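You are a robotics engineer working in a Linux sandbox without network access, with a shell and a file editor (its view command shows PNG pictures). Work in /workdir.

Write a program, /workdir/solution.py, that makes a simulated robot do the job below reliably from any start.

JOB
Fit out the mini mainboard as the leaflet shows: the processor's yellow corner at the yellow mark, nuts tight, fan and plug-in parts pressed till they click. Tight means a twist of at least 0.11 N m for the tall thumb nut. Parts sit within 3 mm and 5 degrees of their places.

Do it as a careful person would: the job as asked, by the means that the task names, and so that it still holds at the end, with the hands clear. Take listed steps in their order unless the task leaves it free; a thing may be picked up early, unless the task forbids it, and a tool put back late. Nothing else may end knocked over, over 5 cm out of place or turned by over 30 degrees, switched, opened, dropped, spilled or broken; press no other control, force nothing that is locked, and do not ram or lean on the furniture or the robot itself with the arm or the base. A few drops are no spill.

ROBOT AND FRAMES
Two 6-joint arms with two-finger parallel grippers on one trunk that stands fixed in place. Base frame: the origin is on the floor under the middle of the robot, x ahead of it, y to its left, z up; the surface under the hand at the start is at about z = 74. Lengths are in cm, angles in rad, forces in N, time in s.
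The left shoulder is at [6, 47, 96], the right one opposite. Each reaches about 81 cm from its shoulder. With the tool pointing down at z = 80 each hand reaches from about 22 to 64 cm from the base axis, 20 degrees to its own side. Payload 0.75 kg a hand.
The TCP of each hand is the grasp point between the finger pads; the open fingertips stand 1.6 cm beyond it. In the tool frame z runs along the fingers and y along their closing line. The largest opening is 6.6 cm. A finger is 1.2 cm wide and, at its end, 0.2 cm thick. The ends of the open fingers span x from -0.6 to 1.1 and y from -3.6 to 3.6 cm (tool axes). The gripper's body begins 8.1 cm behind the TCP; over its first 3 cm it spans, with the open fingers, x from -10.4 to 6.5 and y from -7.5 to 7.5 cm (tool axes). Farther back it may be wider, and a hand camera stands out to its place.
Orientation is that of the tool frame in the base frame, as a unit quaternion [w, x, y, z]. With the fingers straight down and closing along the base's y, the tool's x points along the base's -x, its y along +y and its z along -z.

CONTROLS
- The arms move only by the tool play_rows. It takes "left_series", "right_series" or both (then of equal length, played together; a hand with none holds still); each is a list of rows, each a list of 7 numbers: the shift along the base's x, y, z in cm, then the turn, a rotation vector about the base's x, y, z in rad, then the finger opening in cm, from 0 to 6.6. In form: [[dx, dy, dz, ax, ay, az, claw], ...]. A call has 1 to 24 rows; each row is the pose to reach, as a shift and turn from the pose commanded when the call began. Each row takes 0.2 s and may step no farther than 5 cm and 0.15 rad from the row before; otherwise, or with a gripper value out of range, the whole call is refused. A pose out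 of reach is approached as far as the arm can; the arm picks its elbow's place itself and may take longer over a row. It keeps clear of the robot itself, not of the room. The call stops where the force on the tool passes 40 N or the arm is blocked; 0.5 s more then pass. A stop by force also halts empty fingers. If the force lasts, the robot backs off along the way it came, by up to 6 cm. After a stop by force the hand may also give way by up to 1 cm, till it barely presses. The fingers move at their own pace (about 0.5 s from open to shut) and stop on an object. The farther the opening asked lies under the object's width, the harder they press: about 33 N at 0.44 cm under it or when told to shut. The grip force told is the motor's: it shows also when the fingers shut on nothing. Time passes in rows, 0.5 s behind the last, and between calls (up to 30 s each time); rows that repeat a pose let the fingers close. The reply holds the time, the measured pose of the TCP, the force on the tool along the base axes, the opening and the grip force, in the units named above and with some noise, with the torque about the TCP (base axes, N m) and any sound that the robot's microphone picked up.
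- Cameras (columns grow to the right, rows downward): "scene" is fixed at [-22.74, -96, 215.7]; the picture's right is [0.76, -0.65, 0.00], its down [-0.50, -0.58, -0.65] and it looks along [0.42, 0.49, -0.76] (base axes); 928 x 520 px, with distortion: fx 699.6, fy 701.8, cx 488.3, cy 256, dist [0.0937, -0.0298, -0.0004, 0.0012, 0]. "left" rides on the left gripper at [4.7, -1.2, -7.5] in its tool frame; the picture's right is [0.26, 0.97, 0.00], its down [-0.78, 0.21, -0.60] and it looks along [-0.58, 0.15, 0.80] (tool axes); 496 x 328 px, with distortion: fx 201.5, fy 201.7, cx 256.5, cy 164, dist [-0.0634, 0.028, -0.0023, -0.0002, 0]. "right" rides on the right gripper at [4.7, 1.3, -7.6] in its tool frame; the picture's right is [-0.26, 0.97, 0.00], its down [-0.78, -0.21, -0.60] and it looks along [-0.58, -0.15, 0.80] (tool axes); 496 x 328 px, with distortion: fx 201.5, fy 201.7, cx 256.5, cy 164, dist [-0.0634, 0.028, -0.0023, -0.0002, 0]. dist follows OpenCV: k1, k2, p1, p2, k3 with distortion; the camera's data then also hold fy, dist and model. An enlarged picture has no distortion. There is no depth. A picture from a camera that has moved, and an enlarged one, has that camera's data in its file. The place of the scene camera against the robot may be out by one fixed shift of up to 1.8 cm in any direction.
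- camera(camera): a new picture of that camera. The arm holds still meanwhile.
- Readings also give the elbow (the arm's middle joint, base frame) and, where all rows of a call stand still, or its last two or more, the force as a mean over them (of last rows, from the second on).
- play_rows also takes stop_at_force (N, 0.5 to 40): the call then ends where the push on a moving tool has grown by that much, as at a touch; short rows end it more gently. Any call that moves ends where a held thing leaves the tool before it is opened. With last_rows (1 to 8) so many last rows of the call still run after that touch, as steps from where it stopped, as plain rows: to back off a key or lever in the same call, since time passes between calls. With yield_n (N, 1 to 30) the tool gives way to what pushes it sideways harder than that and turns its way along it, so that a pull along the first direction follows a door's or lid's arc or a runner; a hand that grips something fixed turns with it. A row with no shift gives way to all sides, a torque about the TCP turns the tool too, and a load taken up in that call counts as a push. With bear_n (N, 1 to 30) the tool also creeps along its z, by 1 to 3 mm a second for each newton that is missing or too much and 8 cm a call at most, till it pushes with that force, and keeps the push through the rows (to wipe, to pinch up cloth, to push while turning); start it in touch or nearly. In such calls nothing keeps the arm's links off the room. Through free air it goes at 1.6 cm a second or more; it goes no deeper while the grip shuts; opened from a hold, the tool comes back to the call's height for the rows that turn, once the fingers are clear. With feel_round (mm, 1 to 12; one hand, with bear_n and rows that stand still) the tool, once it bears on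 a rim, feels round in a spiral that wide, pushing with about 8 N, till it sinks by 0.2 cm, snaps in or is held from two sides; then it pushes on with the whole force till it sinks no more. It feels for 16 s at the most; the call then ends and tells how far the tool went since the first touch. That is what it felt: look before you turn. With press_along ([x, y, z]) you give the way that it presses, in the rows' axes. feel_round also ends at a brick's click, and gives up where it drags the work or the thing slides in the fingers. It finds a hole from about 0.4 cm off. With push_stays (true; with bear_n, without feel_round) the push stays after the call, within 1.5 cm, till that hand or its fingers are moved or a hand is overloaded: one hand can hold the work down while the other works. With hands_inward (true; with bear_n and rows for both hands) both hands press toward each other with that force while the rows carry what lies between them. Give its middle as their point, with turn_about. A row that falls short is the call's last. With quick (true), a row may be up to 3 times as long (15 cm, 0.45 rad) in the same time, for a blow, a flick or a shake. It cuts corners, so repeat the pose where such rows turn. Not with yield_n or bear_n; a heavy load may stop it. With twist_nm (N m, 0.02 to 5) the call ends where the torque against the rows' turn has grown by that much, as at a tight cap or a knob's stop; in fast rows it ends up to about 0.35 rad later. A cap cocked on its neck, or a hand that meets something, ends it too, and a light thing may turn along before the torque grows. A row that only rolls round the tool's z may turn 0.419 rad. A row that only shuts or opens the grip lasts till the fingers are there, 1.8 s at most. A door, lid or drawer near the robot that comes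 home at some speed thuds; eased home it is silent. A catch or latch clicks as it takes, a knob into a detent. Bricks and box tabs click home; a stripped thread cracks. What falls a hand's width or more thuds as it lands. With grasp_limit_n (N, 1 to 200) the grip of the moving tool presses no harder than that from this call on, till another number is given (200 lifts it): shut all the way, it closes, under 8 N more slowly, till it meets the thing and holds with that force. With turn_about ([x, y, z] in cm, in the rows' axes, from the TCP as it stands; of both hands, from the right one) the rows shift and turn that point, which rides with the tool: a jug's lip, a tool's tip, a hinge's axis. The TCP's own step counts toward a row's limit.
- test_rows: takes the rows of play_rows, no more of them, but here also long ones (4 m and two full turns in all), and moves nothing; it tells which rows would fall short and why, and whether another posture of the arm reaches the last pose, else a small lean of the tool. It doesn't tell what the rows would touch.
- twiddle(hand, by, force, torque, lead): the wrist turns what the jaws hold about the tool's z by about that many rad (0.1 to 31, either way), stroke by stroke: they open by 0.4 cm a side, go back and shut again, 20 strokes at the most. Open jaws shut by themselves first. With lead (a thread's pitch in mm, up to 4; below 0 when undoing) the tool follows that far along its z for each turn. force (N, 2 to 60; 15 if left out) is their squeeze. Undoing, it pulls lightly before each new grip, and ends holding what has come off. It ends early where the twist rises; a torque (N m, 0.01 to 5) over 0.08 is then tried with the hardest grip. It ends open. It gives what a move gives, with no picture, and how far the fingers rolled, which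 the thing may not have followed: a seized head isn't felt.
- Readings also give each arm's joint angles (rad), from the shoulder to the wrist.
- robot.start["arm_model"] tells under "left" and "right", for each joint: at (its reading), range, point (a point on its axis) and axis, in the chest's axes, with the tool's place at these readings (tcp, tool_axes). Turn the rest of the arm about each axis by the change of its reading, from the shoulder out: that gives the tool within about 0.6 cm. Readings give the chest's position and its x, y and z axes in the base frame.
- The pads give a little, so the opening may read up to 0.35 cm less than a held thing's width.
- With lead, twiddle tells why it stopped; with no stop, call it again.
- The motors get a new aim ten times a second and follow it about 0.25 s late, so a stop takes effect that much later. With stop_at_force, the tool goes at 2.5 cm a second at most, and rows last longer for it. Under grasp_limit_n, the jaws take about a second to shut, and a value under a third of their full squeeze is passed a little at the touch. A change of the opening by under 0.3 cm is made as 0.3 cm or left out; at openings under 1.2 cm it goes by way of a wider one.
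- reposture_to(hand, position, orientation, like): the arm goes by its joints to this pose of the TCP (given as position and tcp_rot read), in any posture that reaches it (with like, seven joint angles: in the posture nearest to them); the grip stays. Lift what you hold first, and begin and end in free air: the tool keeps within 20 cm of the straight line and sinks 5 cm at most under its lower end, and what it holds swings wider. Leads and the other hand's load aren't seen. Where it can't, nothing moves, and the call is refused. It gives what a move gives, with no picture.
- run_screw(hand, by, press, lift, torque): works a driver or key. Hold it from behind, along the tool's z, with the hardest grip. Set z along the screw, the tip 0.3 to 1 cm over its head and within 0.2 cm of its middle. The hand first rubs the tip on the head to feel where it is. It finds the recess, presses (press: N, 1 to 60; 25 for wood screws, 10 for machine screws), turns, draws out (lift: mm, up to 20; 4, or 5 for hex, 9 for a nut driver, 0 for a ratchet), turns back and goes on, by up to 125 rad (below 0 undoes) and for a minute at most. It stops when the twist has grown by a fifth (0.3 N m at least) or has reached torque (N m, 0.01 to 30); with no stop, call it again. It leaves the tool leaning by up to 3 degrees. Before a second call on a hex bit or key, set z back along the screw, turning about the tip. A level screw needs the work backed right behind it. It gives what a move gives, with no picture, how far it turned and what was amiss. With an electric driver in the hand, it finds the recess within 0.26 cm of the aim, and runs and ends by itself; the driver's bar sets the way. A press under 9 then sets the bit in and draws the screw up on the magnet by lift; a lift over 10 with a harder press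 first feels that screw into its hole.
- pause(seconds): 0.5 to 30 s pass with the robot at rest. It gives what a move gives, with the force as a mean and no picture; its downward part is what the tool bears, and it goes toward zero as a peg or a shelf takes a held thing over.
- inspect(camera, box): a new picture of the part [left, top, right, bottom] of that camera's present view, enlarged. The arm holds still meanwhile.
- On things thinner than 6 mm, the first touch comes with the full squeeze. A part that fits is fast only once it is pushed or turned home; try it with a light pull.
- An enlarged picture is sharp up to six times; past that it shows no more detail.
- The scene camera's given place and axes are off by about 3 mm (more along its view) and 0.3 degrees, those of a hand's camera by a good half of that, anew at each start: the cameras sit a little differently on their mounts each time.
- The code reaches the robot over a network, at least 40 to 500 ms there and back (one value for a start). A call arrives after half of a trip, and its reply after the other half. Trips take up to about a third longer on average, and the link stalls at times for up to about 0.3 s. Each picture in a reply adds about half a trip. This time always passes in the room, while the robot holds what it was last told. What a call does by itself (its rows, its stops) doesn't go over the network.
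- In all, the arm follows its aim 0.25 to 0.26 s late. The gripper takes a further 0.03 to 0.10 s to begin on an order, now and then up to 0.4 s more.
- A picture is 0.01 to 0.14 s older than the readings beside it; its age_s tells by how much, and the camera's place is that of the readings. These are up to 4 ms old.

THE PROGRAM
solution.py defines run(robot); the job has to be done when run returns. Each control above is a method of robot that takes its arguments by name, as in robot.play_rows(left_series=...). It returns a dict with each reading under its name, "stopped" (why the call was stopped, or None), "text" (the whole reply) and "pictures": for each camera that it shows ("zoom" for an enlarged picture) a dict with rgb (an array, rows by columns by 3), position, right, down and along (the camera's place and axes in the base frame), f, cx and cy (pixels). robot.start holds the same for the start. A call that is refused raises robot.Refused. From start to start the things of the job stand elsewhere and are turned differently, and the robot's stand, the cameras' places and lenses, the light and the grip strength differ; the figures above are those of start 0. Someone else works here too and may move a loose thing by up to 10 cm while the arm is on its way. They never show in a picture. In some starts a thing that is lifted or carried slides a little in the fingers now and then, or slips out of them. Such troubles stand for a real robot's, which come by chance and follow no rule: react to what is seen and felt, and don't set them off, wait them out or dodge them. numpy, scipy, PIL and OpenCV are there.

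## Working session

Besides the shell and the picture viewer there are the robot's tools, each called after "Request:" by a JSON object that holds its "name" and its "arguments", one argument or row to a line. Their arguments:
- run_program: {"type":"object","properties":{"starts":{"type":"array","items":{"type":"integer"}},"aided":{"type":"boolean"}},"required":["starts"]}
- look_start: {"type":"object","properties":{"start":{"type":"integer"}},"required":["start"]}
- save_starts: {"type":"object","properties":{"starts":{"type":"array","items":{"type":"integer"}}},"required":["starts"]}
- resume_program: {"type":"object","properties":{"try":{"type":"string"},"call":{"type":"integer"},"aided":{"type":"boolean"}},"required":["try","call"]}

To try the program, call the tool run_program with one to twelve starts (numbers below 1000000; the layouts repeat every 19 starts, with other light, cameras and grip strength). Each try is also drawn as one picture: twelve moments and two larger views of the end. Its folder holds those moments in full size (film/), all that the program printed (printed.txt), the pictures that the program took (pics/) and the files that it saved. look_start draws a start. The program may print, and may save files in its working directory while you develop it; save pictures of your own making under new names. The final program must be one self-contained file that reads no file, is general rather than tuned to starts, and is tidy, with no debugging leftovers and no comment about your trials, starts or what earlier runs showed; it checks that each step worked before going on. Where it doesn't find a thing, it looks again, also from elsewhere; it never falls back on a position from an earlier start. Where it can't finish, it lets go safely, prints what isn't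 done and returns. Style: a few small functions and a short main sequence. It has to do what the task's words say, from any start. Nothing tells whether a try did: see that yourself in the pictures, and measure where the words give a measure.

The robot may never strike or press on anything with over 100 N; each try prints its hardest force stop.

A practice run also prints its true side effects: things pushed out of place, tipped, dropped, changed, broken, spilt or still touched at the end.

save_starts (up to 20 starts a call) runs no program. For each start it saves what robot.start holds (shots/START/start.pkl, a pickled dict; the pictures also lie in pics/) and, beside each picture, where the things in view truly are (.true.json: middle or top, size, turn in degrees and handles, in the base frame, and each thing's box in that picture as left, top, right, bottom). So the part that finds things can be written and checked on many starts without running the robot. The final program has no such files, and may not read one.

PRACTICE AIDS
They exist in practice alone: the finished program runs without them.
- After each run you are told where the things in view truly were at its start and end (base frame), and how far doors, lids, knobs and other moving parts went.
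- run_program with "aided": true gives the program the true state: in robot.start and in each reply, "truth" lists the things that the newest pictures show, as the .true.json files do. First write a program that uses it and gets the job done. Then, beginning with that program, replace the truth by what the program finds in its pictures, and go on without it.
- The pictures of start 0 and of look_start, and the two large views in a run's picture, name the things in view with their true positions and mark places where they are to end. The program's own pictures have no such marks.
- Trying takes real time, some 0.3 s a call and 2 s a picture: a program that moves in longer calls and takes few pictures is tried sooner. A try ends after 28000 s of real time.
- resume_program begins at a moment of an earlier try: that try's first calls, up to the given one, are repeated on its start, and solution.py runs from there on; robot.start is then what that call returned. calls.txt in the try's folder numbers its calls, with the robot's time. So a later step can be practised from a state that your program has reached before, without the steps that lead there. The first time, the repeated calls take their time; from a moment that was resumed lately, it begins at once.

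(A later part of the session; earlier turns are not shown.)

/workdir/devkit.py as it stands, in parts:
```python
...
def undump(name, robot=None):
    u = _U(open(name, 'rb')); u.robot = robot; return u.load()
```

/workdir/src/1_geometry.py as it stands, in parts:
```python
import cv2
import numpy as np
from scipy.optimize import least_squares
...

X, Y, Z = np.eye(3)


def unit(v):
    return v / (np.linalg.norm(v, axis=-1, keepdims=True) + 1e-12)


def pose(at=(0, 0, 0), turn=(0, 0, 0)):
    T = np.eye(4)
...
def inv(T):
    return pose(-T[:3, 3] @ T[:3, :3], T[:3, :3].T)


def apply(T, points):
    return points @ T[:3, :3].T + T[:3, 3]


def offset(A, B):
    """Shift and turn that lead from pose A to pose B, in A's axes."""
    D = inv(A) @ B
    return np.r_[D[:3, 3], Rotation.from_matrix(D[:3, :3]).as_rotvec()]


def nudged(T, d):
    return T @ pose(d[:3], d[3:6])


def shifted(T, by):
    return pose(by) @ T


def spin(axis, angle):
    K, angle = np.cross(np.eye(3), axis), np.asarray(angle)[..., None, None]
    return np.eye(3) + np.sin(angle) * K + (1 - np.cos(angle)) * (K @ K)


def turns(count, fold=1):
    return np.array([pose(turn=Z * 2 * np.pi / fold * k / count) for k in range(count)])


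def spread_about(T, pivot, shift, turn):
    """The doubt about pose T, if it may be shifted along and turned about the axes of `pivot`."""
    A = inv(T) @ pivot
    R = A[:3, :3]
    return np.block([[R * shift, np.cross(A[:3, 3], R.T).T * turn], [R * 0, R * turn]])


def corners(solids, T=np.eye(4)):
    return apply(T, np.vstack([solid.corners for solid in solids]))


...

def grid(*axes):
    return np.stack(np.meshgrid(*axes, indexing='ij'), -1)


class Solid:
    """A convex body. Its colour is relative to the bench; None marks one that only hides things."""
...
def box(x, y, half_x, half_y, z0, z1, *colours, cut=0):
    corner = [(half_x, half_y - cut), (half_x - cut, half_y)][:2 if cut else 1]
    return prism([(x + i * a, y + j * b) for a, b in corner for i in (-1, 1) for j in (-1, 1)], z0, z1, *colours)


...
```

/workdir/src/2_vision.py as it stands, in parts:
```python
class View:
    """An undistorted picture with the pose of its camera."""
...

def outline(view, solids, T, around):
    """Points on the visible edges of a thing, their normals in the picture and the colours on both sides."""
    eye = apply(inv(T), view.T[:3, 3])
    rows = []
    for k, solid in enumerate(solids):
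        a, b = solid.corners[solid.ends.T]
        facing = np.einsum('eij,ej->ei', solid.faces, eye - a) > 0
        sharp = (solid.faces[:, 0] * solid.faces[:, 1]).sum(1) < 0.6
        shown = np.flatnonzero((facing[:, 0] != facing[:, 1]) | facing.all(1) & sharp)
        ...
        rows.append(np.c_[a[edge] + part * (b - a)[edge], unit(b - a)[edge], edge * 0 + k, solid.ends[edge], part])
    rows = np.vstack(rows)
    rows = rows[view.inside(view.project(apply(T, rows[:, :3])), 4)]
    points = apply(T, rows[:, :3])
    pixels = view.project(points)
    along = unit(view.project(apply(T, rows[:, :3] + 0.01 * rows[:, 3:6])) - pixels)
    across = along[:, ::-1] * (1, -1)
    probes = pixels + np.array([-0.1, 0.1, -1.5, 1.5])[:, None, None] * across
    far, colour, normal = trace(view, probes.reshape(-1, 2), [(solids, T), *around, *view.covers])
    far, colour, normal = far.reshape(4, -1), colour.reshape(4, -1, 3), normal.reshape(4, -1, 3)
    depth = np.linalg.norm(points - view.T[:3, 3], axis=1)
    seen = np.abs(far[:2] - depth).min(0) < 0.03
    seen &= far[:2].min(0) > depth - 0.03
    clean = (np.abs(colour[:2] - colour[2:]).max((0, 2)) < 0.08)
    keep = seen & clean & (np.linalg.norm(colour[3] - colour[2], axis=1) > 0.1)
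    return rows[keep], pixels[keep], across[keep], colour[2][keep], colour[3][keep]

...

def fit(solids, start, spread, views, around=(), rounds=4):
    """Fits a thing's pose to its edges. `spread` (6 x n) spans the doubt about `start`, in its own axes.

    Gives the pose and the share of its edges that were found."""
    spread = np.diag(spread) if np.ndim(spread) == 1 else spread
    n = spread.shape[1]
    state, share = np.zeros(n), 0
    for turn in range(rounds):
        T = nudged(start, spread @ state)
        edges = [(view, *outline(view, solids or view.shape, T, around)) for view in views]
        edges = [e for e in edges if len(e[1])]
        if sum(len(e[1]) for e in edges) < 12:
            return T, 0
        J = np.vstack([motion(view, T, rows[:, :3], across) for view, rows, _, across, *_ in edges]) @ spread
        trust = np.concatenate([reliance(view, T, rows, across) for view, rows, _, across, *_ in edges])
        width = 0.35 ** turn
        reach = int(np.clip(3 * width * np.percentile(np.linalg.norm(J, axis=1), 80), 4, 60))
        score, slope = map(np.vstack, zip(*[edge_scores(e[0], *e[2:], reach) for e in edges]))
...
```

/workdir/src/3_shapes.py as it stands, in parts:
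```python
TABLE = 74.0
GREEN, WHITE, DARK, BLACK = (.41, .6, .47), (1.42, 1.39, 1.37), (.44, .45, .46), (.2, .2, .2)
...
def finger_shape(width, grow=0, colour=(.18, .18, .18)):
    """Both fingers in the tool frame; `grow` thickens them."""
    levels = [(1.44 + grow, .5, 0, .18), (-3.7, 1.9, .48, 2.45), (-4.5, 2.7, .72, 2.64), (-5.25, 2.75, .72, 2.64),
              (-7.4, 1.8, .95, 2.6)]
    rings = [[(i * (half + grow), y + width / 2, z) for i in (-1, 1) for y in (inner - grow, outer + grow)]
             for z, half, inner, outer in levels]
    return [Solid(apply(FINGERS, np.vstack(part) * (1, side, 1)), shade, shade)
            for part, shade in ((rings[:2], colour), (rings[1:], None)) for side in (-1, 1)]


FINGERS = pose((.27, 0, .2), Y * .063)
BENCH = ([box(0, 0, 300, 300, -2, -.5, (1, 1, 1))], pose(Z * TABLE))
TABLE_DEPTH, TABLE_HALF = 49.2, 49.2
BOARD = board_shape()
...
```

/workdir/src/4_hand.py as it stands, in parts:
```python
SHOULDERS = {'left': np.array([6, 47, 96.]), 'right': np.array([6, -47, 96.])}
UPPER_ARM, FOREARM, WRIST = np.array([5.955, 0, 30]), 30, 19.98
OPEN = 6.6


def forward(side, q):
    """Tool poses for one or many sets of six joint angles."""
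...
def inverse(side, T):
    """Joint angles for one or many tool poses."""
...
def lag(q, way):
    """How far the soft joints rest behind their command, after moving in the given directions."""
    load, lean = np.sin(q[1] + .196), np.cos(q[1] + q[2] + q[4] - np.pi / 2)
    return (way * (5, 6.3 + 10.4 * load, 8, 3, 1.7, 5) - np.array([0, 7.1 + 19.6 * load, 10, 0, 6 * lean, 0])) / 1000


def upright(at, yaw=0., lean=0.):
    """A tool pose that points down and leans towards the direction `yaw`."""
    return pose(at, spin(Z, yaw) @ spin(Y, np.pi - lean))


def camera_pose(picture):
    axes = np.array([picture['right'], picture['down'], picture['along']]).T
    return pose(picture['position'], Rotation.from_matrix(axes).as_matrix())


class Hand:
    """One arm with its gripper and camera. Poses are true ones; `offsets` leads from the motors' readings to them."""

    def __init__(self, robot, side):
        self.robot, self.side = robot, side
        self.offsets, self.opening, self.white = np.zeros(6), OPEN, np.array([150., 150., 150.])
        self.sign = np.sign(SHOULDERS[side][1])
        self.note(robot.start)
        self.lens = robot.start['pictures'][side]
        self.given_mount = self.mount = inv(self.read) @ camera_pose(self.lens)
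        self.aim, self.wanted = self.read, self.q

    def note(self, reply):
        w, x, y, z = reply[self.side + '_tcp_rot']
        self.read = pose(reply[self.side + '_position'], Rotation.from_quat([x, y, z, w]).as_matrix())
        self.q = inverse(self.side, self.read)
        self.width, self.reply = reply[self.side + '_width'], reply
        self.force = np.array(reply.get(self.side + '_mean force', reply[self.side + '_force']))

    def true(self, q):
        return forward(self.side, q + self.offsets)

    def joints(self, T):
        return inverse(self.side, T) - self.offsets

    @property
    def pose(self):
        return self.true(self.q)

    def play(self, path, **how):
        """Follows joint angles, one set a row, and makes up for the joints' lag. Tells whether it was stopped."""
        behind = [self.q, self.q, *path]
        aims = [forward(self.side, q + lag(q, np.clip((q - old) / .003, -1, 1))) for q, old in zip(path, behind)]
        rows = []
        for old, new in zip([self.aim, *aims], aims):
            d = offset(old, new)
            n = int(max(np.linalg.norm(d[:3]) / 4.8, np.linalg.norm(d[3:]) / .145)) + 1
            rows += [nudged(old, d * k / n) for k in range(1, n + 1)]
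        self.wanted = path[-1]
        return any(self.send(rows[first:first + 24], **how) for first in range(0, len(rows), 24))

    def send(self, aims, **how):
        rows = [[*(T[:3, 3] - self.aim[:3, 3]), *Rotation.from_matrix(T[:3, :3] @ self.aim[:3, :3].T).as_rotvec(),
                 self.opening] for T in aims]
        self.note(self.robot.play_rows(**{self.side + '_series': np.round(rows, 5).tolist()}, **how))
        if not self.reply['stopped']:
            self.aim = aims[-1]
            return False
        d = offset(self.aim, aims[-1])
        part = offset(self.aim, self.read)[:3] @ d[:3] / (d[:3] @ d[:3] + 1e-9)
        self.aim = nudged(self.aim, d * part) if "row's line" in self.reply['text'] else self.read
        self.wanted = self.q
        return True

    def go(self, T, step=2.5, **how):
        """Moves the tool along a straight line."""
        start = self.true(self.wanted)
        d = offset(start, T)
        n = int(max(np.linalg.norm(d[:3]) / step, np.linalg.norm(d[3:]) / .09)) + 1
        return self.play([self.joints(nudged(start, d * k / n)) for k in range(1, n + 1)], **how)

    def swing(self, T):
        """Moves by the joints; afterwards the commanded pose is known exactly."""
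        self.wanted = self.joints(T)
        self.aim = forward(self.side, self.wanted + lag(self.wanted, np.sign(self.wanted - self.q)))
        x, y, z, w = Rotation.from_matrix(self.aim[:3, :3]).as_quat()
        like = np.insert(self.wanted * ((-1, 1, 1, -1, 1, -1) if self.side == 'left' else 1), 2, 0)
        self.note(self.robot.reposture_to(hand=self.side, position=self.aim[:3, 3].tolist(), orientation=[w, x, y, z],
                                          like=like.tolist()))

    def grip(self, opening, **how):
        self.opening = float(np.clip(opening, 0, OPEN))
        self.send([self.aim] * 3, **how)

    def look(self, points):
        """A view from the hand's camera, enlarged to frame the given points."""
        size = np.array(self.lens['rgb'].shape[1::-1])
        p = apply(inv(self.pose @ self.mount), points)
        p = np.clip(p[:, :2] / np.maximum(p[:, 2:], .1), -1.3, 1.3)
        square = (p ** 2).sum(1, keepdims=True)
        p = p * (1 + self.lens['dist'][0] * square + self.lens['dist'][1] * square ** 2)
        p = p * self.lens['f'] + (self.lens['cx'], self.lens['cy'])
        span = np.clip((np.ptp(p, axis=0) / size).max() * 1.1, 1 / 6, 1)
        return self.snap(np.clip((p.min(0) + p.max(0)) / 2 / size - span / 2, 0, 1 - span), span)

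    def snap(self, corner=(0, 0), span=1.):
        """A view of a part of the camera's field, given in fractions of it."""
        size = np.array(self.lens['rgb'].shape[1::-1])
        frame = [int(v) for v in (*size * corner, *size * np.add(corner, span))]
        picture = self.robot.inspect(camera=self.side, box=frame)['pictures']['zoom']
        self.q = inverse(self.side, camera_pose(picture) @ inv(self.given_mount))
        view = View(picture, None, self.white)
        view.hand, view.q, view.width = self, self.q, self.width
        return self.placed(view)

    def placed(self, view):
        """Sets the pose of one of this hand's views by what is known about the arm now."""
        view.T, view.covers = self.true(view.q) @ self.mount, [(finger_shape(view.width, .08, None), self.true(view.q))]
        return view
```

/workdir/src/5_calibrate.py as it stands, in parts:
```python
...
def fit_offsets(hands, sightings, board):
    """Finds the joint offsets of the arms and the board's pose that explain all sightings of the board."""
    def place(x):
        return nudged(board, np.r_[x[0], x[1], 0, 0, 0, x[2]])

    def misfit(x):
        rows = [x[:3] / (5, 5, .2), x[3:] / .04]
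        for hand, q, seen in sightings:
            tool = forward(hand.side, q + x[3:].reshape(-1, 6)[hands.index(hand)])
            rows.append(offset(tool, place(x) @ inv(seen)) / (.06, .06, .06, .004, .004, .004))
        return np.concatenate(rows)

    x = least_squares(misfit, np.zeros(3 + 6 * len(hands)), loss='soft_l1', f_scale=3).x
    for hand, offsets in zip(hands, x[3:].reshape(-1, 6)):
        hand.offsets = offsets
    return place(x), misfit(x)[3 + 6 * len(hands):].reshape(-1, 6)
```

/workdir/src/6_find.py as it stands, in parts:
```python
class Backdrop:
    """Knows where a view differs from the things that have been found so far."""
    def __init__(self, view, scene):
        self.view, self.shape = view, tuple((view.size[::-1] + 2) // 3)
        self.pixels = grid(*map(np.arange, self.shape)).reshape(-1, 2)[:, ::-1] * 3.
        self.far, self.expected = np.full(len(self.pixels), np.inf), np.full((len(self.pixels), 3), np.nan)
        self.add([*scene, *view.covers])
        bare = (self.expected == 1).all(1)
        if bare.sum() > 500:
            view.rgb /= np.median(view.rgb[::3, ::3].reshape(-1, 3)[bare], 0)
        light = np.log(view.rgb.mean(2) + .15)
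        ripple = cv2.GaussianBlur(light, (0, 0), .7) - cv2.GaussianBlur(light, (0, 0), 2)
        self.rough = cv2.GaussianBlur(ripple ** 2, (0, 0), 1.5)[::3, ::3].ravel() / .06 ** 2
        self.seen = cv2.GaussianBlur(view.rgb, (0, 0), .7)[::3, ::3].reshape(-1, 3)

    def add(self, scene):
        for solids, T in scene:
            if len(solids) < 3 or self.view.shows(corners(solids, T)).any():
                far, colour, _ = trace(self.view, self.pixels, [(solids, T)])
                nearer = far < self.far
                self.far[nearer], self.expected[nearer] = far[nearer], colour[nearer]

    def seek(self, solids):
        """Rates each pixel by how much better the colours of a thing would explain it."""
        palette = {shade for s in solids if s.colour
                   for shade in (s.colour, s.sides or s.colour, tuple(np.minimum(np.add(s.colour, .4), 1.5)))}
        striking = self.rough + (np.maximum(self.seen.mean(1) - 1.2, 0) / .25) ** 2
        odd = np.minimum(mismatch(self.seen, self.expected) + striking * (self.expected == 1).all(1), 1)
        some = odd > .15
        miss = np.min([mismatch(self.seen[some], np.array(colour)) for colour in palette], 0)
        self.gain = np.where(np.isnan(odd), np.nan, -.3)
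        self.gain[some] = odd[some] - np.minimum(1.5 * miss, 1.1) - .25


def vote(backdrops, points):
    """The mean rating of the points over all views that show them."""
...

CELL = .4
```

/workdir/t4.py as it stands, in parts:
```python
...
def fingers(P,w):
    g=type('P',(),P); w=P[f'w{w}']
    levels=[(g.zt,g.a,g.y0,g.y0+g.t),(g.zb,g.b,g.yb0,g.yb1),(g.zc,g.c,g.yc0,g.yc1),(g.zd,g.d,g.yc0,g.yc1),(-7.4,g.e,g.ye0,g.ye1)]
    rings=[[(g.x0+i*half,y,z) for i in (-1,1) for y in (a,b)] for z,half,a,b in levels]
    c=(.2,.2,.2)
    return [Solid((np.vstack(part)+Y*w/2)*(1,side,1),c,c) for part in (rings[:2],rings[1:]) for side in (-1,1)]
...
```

View /workdir/tmp/a.png

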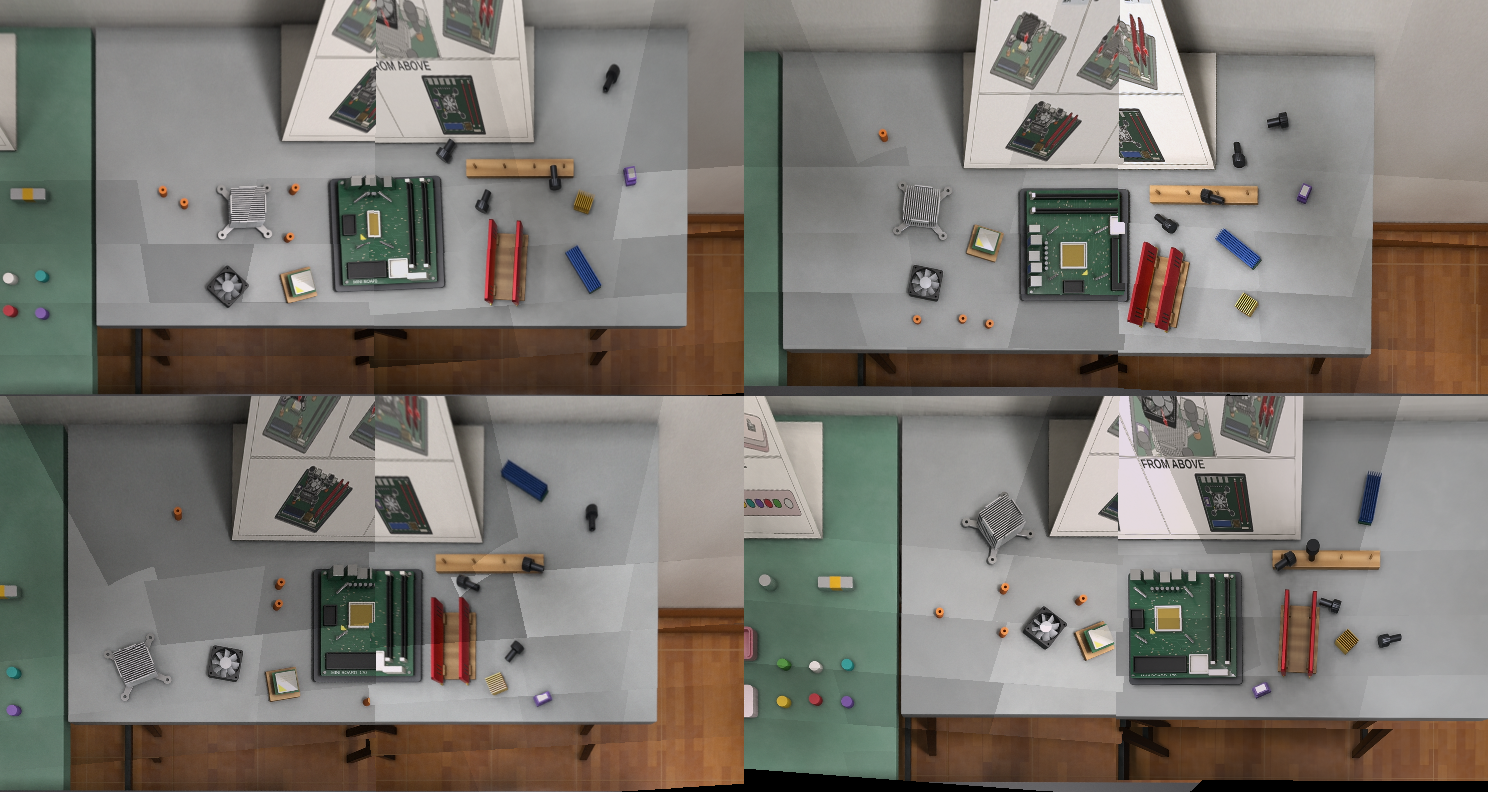

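```bash
cd /workdir && cp -r src src_old && python3 - <<'EOF'
import re
s=open('src/1_geometry.py').read()
s=s.replace('''import cv2
import numpy as np''','''"""Fits out the mini mainboard: finds the parts with the hand cameras, seats them in the leaflet's order and checks each."""
from collections import namedtuple

import cv2
import numpy as np''')
s=s.replace('''X, Y, Z = np.eye(3)

''','''X, Y, Z = np.eye(3)
CHANCE = np.random.default_rng(0)


class Setback(Exception):
    """A step went wrong, and may be tried again after a new look."""

''')
s=s.replace('''def spin(axis, angle):''','''def levelled(T, height):
    return pose([*T[:2, 3], height], Z * np.arctan2(T[1, 0], T[0, 0]))


def spin(axis, angle):''')
s=s.replace('''def grid(*axes):''','''def around(point, reach):
    return point + reach * np.array([X, Y, -X, -Y])


def grid(*axes):''')
open('src/1_geometry.py','w').write(s)
s=open('src/2_vision.py').read()
s=s.replace('T, around):','T, scene):').replace('*around, *view','*scene, *view').replace('around=()','scene=()').replace('T, around))','T, scene))')
open('src/2_vision.py','w').write(s)
s=open('src/3_shapes.py').read()
s=s.replace('''    levels = [(1.44 + grow, .5, 0, .18), (-3.7, 1.9, .48, 2.45), (-4.5, 2.7, .72, 2.64), (-5.25, 2.75, .72, 2.64),
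              (-7.4, 1.8, .95, 2.6)]
    rings = [[(i * (half + grow), y + width / 2, z) for i in (-1, 1) for y in (inner - grow, outer + grow)]
             for z, half, inner, outer in levels]
''','''    rings = [[(i * (half + grow), y + width / 2, z + grow) for i in (-1, 1) for y in (inner - grow, outer + grow)]
             for z, half, inner, outer in FINGER_LEVELS]
''')
s=s.replace('''FINGERS = pose((.27, 0, .2), Y * .063)
''','''def hidden(solids, grow):
    """The same solids, a little larger, to stand for a thing whose pose isn't sure."""
    return [Solid(s.corners + grow * np.sign(s.corners - s.middle)) for s in solids]


FINGERS, TIP = pose((.27, 0, .2), Y * .063), 1.44
FINGER_LEVELS = np.array([(TIP, .5, 0, .18), (-3.7, 1.9, .48, 2.45), (-4.5, 2.7, .72, 2.64), (-5.25, 2.75, .72, 2.64),
                          (-7.4, 1.8, .95, 2.6)])  # height, half width, inner face, outer face
GRIPPER = [box(5.25, 0, 1.3, 3, -9.2, -6.8), box(0, 0, 2.6, 7.5, -10.5, -8.1), box(-4, 0, 6.5, 5, -14, -10.5),
           box(0, 0, 3.5, 4, -24, -10.5)]
''')
open('src/3_shapes.py','w').write(s)
s=open('src/4_hand.py').read()
i=s.index('class Hand:')
s=s[:i].replace("OPEN = 6.6\n","STIFFNESS = np.array([200, 200, 235, 45, 105, 25])  # N m / rad\nOPEN = 6.6\n")+'''class Hand:
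    """One arm with its gripper and camera. Poses are true ones; `offsets` leads from the motors' readings to them."""

    def __init__(self, robot, side):
        self.robot, self.side, self.sign = robot, side, np.sign(SHOULDERS[side][1])
        self.offsets, self.trim, self.white = np.zeros(6), np.zeros(6), np.full(3, 150.)
        self.opening, self.held = OPEN, None
        self.note(robot.start)
        self.lens = robot.start['pictures'][side]
        self.given_mount = self.mount = inv(self.read) @ camera_pose(self.lens)
        self.aim, self.wanted = self.read, self.q
        self.home = upright([27, 38 * self.sign, 102], 0, .2)

    def note(self, reply):
        w, x, y, z = reply[self.side + '_tcp_rot']
        self.read = pose(reply[self.side + '_position'], Rotation.from_quat([x, y, z, w]).as_matrix())
        self.q, self.width, self.reply = inverse(self.side, self.read), reply[self.side + '_width'], reply

    def true(self, q):
        return forward(self.side, q + self.offsets)

    def joints(self, T):
        return inverse(self.side, T) - self.offsets

    def bearing(self, point):
        return np.arctan2(*(point - SHOULDERS[self.side])[1::-1])

    @property
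    def pose(self):
        return self.true(self.q)

    def send(self, aims):
        """Commands the poses one after the other, with rows between them where they lie too far apart."""
        steps = []
        for old, new in zip([self.aim, *aims], aims):
            d = offset(old, new)
            n = int(max(np.linalg.norm(d[:3]) / 4.7, np.linalg.norm(d[3:]) / .145)) + 1
            steps += [nudged(old, d * k / n) for k in range(1, n + 1)]
        for first in range(0, len(steps), 24):
            rows = [[*(T[:3, 3] - self.aim[:3, 3]), *Rotation.from_matrix(T[:3, :3] @ self.aim[:3, :3].T).as_rotvec(),
                     self.opening] for T in steps[first:first + 24]]
            self.note(self.robot.play_rows(**{self.side + '_series': np.round(rows, 5).tolist()}))
            self.aim = steps[first:first + 24][-1]
            if self.reply['stopped']:
                self.aim, self.wanted = self.read, self.q
                raise Setback(f"the {self.side} arm was stopped: {self.reply['stopped']}")

    def play(self, path):
        """Follows joint angles, one set a row, and makes up for the joints' lag."""
        behind, self.wanted = [self.q, self.q, *path], path[-1]
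        self.send([forward(self.side, q + self.trim + lag(q, np.clip((q - old) / .003, -1, 1)))
                   for q, old in zip(path, behind)])

    def go(self, T, step=2.):
        """Moves the tool along a straight line."""
        start = self.true(self.wanted)
        d = offset(start, T)
        n = int(max(np.linalg.norm(d[:3]) / step, np.linalg.norm(d[3:]) / .09)) + 1
        self.play([self.joints(nudged(start, d * k / n)) for k in range(1, n + 1)])

    def settle(self, T, tolerance):
        """Comes down on a pose, again if need be, till the sticking joints rest there. Gives the remaining miss."""
        for again in range(5):
            if again:
                self.trim = np.clip(self.trim + .5 * (self.wanted - self.q), -.025, .025)
                self.go(shifted(T, .8 * Z))
            self.go(T, .5)
            miss = self.pose[:3, 3] - T[:3, 3]
            if np.abs(miss).max() < tolerance:
                break
        return miss

    def push(self, force):
        """Commands the joints just so far past their rest that the tool presses with this force."""
        levers = (self.true(self.q + np.eye(6) * 1e-5) - self.pose)[:, :3, 3] * 1e3
        aim = forward(self.side, self.q + lag(self.q, 0) + levers @ force / STIFFNESS)
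        self.send([nudged(self.aim, offset(self.aim, aim) / 2), aim, aim])
        self.wanted = self.q

    def swing(self, T):
        """Lets the robot move the arm by its joints; afterwards the commanded pose is known exactly."""
        q = self.joints(T)
        aim = forward(self.side, q + lag(q, np.sign(q - self.q)))
        x, y, z, w = Rotation.from_matrix(aim[:3, :3]).as_quat()
        like = np.insert(q * ((-1, 1, 1, -1, 1, -1) if self.side == 'left' else 1), 2, 0)
        self.note(self.robot.reposture_to(hand=self.side, position=aim[:3, 3].tolist(), orientation=[w, x, y, z],
                                          like=like.tolist()))
        self.aim, self.wanted = aim, q

    def grip(self, opening):
        if opening != self.opening:
            self.opening = float(np.clip(opening, 0, OPEN))
            self.send([self.aim] * 3)

    def look(self, points):
        """A view from the hand's camera, enlarged to frame the given points."""
        size = np.array(self.lens['rgb'].shape[1::-1])
        p = apply(inv(self.pose @ self.mount), points)
        p = np.clip(p[:, :2] / np.maximum(p[:, 2:], .1), -1.3, 1.3)
        square = (p ** 2).sum(1, keepdims=True)
        p = p * (1 + self.lens['dist'][0] * square + self.lens['dist'][1] * square ** 2)
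        p = p * self.lens['f'] + (self.lens['cx'], self.lens['cy'])
        span = np.clip((np.ptp(p, axis=0) / size).max() * 1.1, 1 / 6, 1)
        return self.snap(np.clip((p.min(0) + p.max(0)) / 2 / size - span / 2, 0, 1 - span), span)

    def snap(self, corner=(0, 0), span=1.):
        """A view of a part of the camera's field, given in fractions of it."""
        size = np.array(self.lens['rgb'].shape[1::-1])
        frame = [int(v) for v in (*size * corner, *size * np.add(corner, span))]
        picture = self.robot.inspect(camera=self.side, box=frame)['pictures']['zoom']
        self.q = inverse(self.side, camera_pose(picture) @ inv(self.given_mount))
        view = View(picture, self.pose @ self.mount, self.white)
        view.covers = [(finger_shape(self.width, .08, None), self.pose)]
        return view
'''
open('src/4_hand.py','w').write(s)
EOF
git -C /workdir status >/dev/null 2>&1 || echo nogit
mv src/5_calibrate.py src/6_calibrate.py; mv src/6_find.py src/5_find.py
cat > src/6_calibrate.py <<'EOF'
OUTLOOKS = [(20, .15), (27, .2), (33, .28), (38, .42), (42, .6)]  # x, lean
BOARD_VIEWS = [(0, .2, 27), (.7, .1, 24), (-.7, .1, 24), (-.5, .3, 20), (.4, .3, 20), (0, 0, 19), (1.3, -.1, 21),
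               (-1.3, -.1, 21)]  # turn, lean, distance


def outlook(hand, number, aside=(0, 0, 0)):
    x, lean = OUTLOOKS[number]
    return upright(np.add([x, 30 * hand.sign, 108], aside), 0, lean) @ pose(turn=Z * .26 * hand.sign)


def aimed(hand, target, turn, lean, distance):
    """A tool pose, well over the bench and within reach, from which the camera sees the target beyond the fingers."""
    yaw = hand.bearing(target)
    eye = upright((0, 0, 0), yaw + turn, lean) @ hand.mount
    T = upright(target - unit(eye[:3, 2] - .3 * eye[:3, 1]) * distance - eye[:3, 3], yaw + turn, lean)
    T[2, 3] = max(T[2, 3], TABLE + 10)
    while hand.joints(T)[1] > 1.05:
        T = shifted(T, -spin(Z, yaw) @ X)
    return T


def bench_grey(view, white):
    pixels = view.rgb.reshape(-1, 3) * white
    grey = (np.ptp(pixels, axis=1) < .22 * pixels.max(1)) & (pixels.max(1) > 80) & (pixels.max(1) < 215)
    return np.median(pixels[grey], 0)


def fit_mount(hand):
    """Finds the camera's true place on the gripper from the fingers, at three openings. Tells whether it did."""
    views, sky = [], ([box(0, 0, 900, 900, 30, 31, (1, 1, 1), (1, 1, 1))], np.eye(4))
    for opening in (1.5, 4, OPEN):
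        hand.grip(opening)
        view = hand.look(apply(hand.pose, np.array([[0, y, z] for y in (-4.2, 4.2) for z in (-2.5, 2.5)])))
        view.T, view.covers, view.shape = hand.given_mount, [], finger_shape(hand.width)
        views.append(view)
    T, share = fit(None, np.eye(4), np.array([.2, .2, .2, .004, .004, .004]), views, [sky], rounds=4)
    hand.mount = inv(T) @ hand.given_mount
    return share > .6


def greenest(view):
    area = grid(np.arange(26, 60, CELL), np.arange(-28, 28, CELL), [TABLE + 1.4])[:, :, 0]
    backdrop = Backdrop(view, [BENCH])
    backdrop.seek([box(0, 0, 1, 1, 0, 1, GREEN)], glare=0)
    heat = cv2.GaussianBlur(np.maximum(vote([backdrop], area), 0), (0, 0), 5 / CELL, borderType=cv2.BORDER_CONSTANT)
    return area.reshape(-1, 3)[heat.argmax()]


def board_in(view, tool, parts=()):
    """Tries the board, with the parts on it, in every turn at the greenest place of a view."""
    solids, centre = [*BOARD, *parts], levelled(pose(greenest(view)), TABLE)
    tries = []
    for turn in turns(16):
        T = centre @ turn
        doubt = np.hstack([spread_about(T, tool, .5, .03), np.diag([1., 1., 0, 0, 0, .12])[:, [0, 1, 5]]])
        tries.append(fit(solids, T, doubt, [view], [BENCH], 4))
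    T = max(tries, key=lambda t: t[1])[0]
    tries = [fit(solids, T @ turn, spread_about(T @ turn, T, .4, .03), [view], [BENCH], 4) for turn in turns(4)]
    return max(tries, key=lambda t: t[1])


def locate_board(hand, parts=()):
    """Looks for the board from afar and then from near by."""
    for number in (2, 1, 3):
        hand.swing(outlook(hand, number))
        centre = greenest(hand.snap())
        hand.swing(aimed(hand, centre, *BOARD_VIEWS[0]))
        T, share = board_in(hand.look(around(centre, 17)), hand.pose, parts)
        if share > .55:
            return T
    raise Setback("the board wasn't found")


def fit_offsets(hands, sightings, board):
    """Finds the joint offsets of the arms and the board's pose that explain all sightings of the board."""
    def place(x):
        return nudged(levelled(board, TABLE), np.r_[x[0], x[1], 0, 0, 0, x[2]])

    def misfit(x):
        rows = [x[:3] / (5, 5, .2), x[3:] / .04]
        for hand, q, seen in sightings:
            tool = forward(hand.side, q + x[3:].reshape(-1, 6)[hands.index(hand)])
            rows.append(offset(tool, place(x) @ inv(seen)) / (.06, .06, .06, .004, .004, .004))
        return np.concatenate(rows)

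    x = least_squares(misfit, np.zeros(3 + 6 * len(hands)), loss='soft_l1', f_scale=3).x
    for hand, offsets in zip(hands, x[3:].reshape(-1, 6)):
        hand.offsets = offsets
    return place(x)


def calibrate(hands):
    """Learns the cameras' colours and mounts, and the arms' offsets from views of the board. Gives the board's pose."""
    for hand in hands:
        hand.swing(hand.home)
    sightings = []
    for hand in hands:
        for number in (1, 2, 3):
            hand.swing(outlook(hand, number))
            hand.white = bench_grey(hand.snap((.3, 0), .4), hand.white)
            if fit_mount(hand):
                break
        board = locate_board(hand)
        for count, place in enumerate(BOARD_VIEWS):
            if count:
                hand.swing(aimed(hand, board[:3, 3] + Z, *place))
            view = hand.look(corners(BOARD[:1], board))
            T, share = fit(BOARD, board, spread_about(board, hand.pose, *((.9, .05), (.4, .02))[count > 2]), [view], [BENCH], 6)
            sightings += [(hand, hand.q, inv(hand.pose) @ T)] * int(share > .55)
            board = fit_offsets(hands, sightings, board)
        hand.swing(hand.home)
        if sum(seer is hand for seer, *_ in sightings) < 5:
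            raise Setback(f"the {hand.side} arm couldn't be calibrated")
    return board
EOF
python3 - <<'EOF'
s=open('/workdir/src/5_find.py').read()
s=s.replace("def seek(self, solids):","def seek(self, solids, glare=.4):").replace("np.add(s.colour, .4)","np.add(s.colour, glare)")
s=s.replace("\n\nCELL = .4\n","")
s="CELL = .4\n\n\n"+s
open('/workdir/src/5_find.py','w').write(s)
EOF
python3 build.py && cat > t36.py <<'EOF'
exec(open('sv.py').read())
import sys,time
for n in map(int, sys.argv[1:]):
    hands, board, shots, truth = undump(glob.glob(f'/workdir/runs/047_start{n}/survey.pkl')[0]); out=[]; t0=time.time()
    for k,h in enumerate(hands):
        h.offsets=np.zeros(6)
        def mk(s):
            T=h.true(s['q']); v=View(s['picture'],T@h.mount,h.white); v.covers=[(finger_shape(s['width'],.1,None),T)]; return v,T
        for j in (1,2,3):
            v,T=mk(shots[20*k+4*j]); out.append(str((greenest(v)-board[:3,3])[:2].round(1)))
        v,T=mk(shots[40+8*k]); B,sh=board_in(v,T); d=offset(board,B); out.append(f'{sh:.2f} {d[:3].round(1)} {np.degrees(d[5]):.0f} |')
    print(n,board[:2,3],*out,round(time.time()-t0),flush=True)
EOF
(python3 t36.py 38 39 40 42 44 46 > tmp/o1 & python3 t36.py 47 48 49 50 52 55 > tmp/o2; wait; cat tmp/o1 tmp/o2)
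```

```text
nogit
38 [44.95 -2.39] [-0.5 -1.6] [ 1.9 -0. ] [5.1 0.4] 0.87 [0.9 0.7 0.4] -0 | [ 0.7 -0.8] [ 5.5 -0.8] [ 6.3 -0. ] 0.91 [-0.5  1.   0.5] -4 | 11
39 [43.12  6.75] [-0.7  3.6] [0.9 4. ] [4.9 4.8] 0.93 [ 0.   1.6 -0.4] -0 | [-2.3  1.2] [0.5 0. ] [ 5.3 -3.2] 0.89 [-0.6  0.8 -0. ] 3 | 11
40 [52.66  6.12] [-5.5  1.1] [-0.3  1.5] [0.5 1.5] 0.94 [0.2 0.4 0.1] -2 | [-7.1  1.9] [-1.5 -2.1] [ 0.1 -2.5] 0.93 [ 0.3  0.  -0.1] 1 | 10
42 [40.57  2.93] [-1.4  0.3] [-0.2  0.3] [ 6.2 -1.7] 0.93 [ 0.3 -0.1  0. ] -1 | [-1.   0.3] [1.  0.3] [ 6.6 -2.5] 0.89 [-0.6 -0.5  0.2] 0 | 8
44 [42.66  5.92] [0.1 2.9] [1.3 1.3] [4.9 2.5] 0.91 [-0.8 -0.2 -0.3] 0 | [-0.3 -0.3] [ 0.5 -1.1] [ 4.9 -1.9] 0.86 [-0.2 -0.6  0.2] 0 | 8
46 [45.63  0.92] [-2.  -1.7] [-0.8  1.9] [3.2 2.7] 0.92 [0.4 0.6 0.1] -6 | [-1.2  1.5] [4.  1.1] [5.2 1.5] 0.89 [-1.   0.6  0.5] -3 | 9
47 [47.8  3.3] [-5.   2.3] [-1.8  1.5] [1.8 1.9] 0.89 [ 0.2 -0.1 -0. ] -4 | [-1.8 -1.7] [ 2.2 -2.5] [ 3.  -2.5] 0.91 [-0.3  0.9  0. ] 1 | 10
48 [ 35.67 -10.68] [-0.5  1.1] [3.1 3.9] [17.1  5.1] 0.89 [ 1.9 -0.5  0.5] -5 | [-0.5 -3.7] [ 3.1 -4.9] [16.3  8.7] 0.93 [ 1.1  0.  -0.3] 4 | 10
49 [43.18 -3.76] [-3.2 -2.2] [-0.4 -1. ] [4.  0.6] 0.90 [ 1.5 -0.4  0.5] -3 | [-0.4 -2.2] [ 0.  -2.6] [ 4.4 -3.8] 0.94 [ 0.5  0.2 -0.2] 2 | 11
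50 [ 44.92 -11.63] [-1.3  2. ] [1.9 2. ] [5.9 2. ] 0.91 [-1.  -0.4 -0.2] 4 | [-2.1  0. ] [-0.9 -0.4] [ 3.5 -0.4] 0.94 [-0.4 -0.7 -0. ] -0 | 14
52 [43.23  0.45] [-2.   1.6] [-0.8  2. ] [3.6 4.4] 0.90 [ 0.1 -0.   0. ] -5 | [ 1.2 -2.8] [ 1.6 -2.4] [ 5.2 -2.8] 0.90 [ 0.2  0.3 -0.2] -0 | 8
55 [42.12  7.65] [-0.5 -1.3] [ 0.7 -1.7] [ 4.7 -0.9] 0.91 [ 0.9 -0.5  0.3] 1 | [-0.5 -4.1] [ 1.9 -5.3] [ 5.5 -5.3] 0.87 [ 1.   0.6 -0.2] 0 | 8
```

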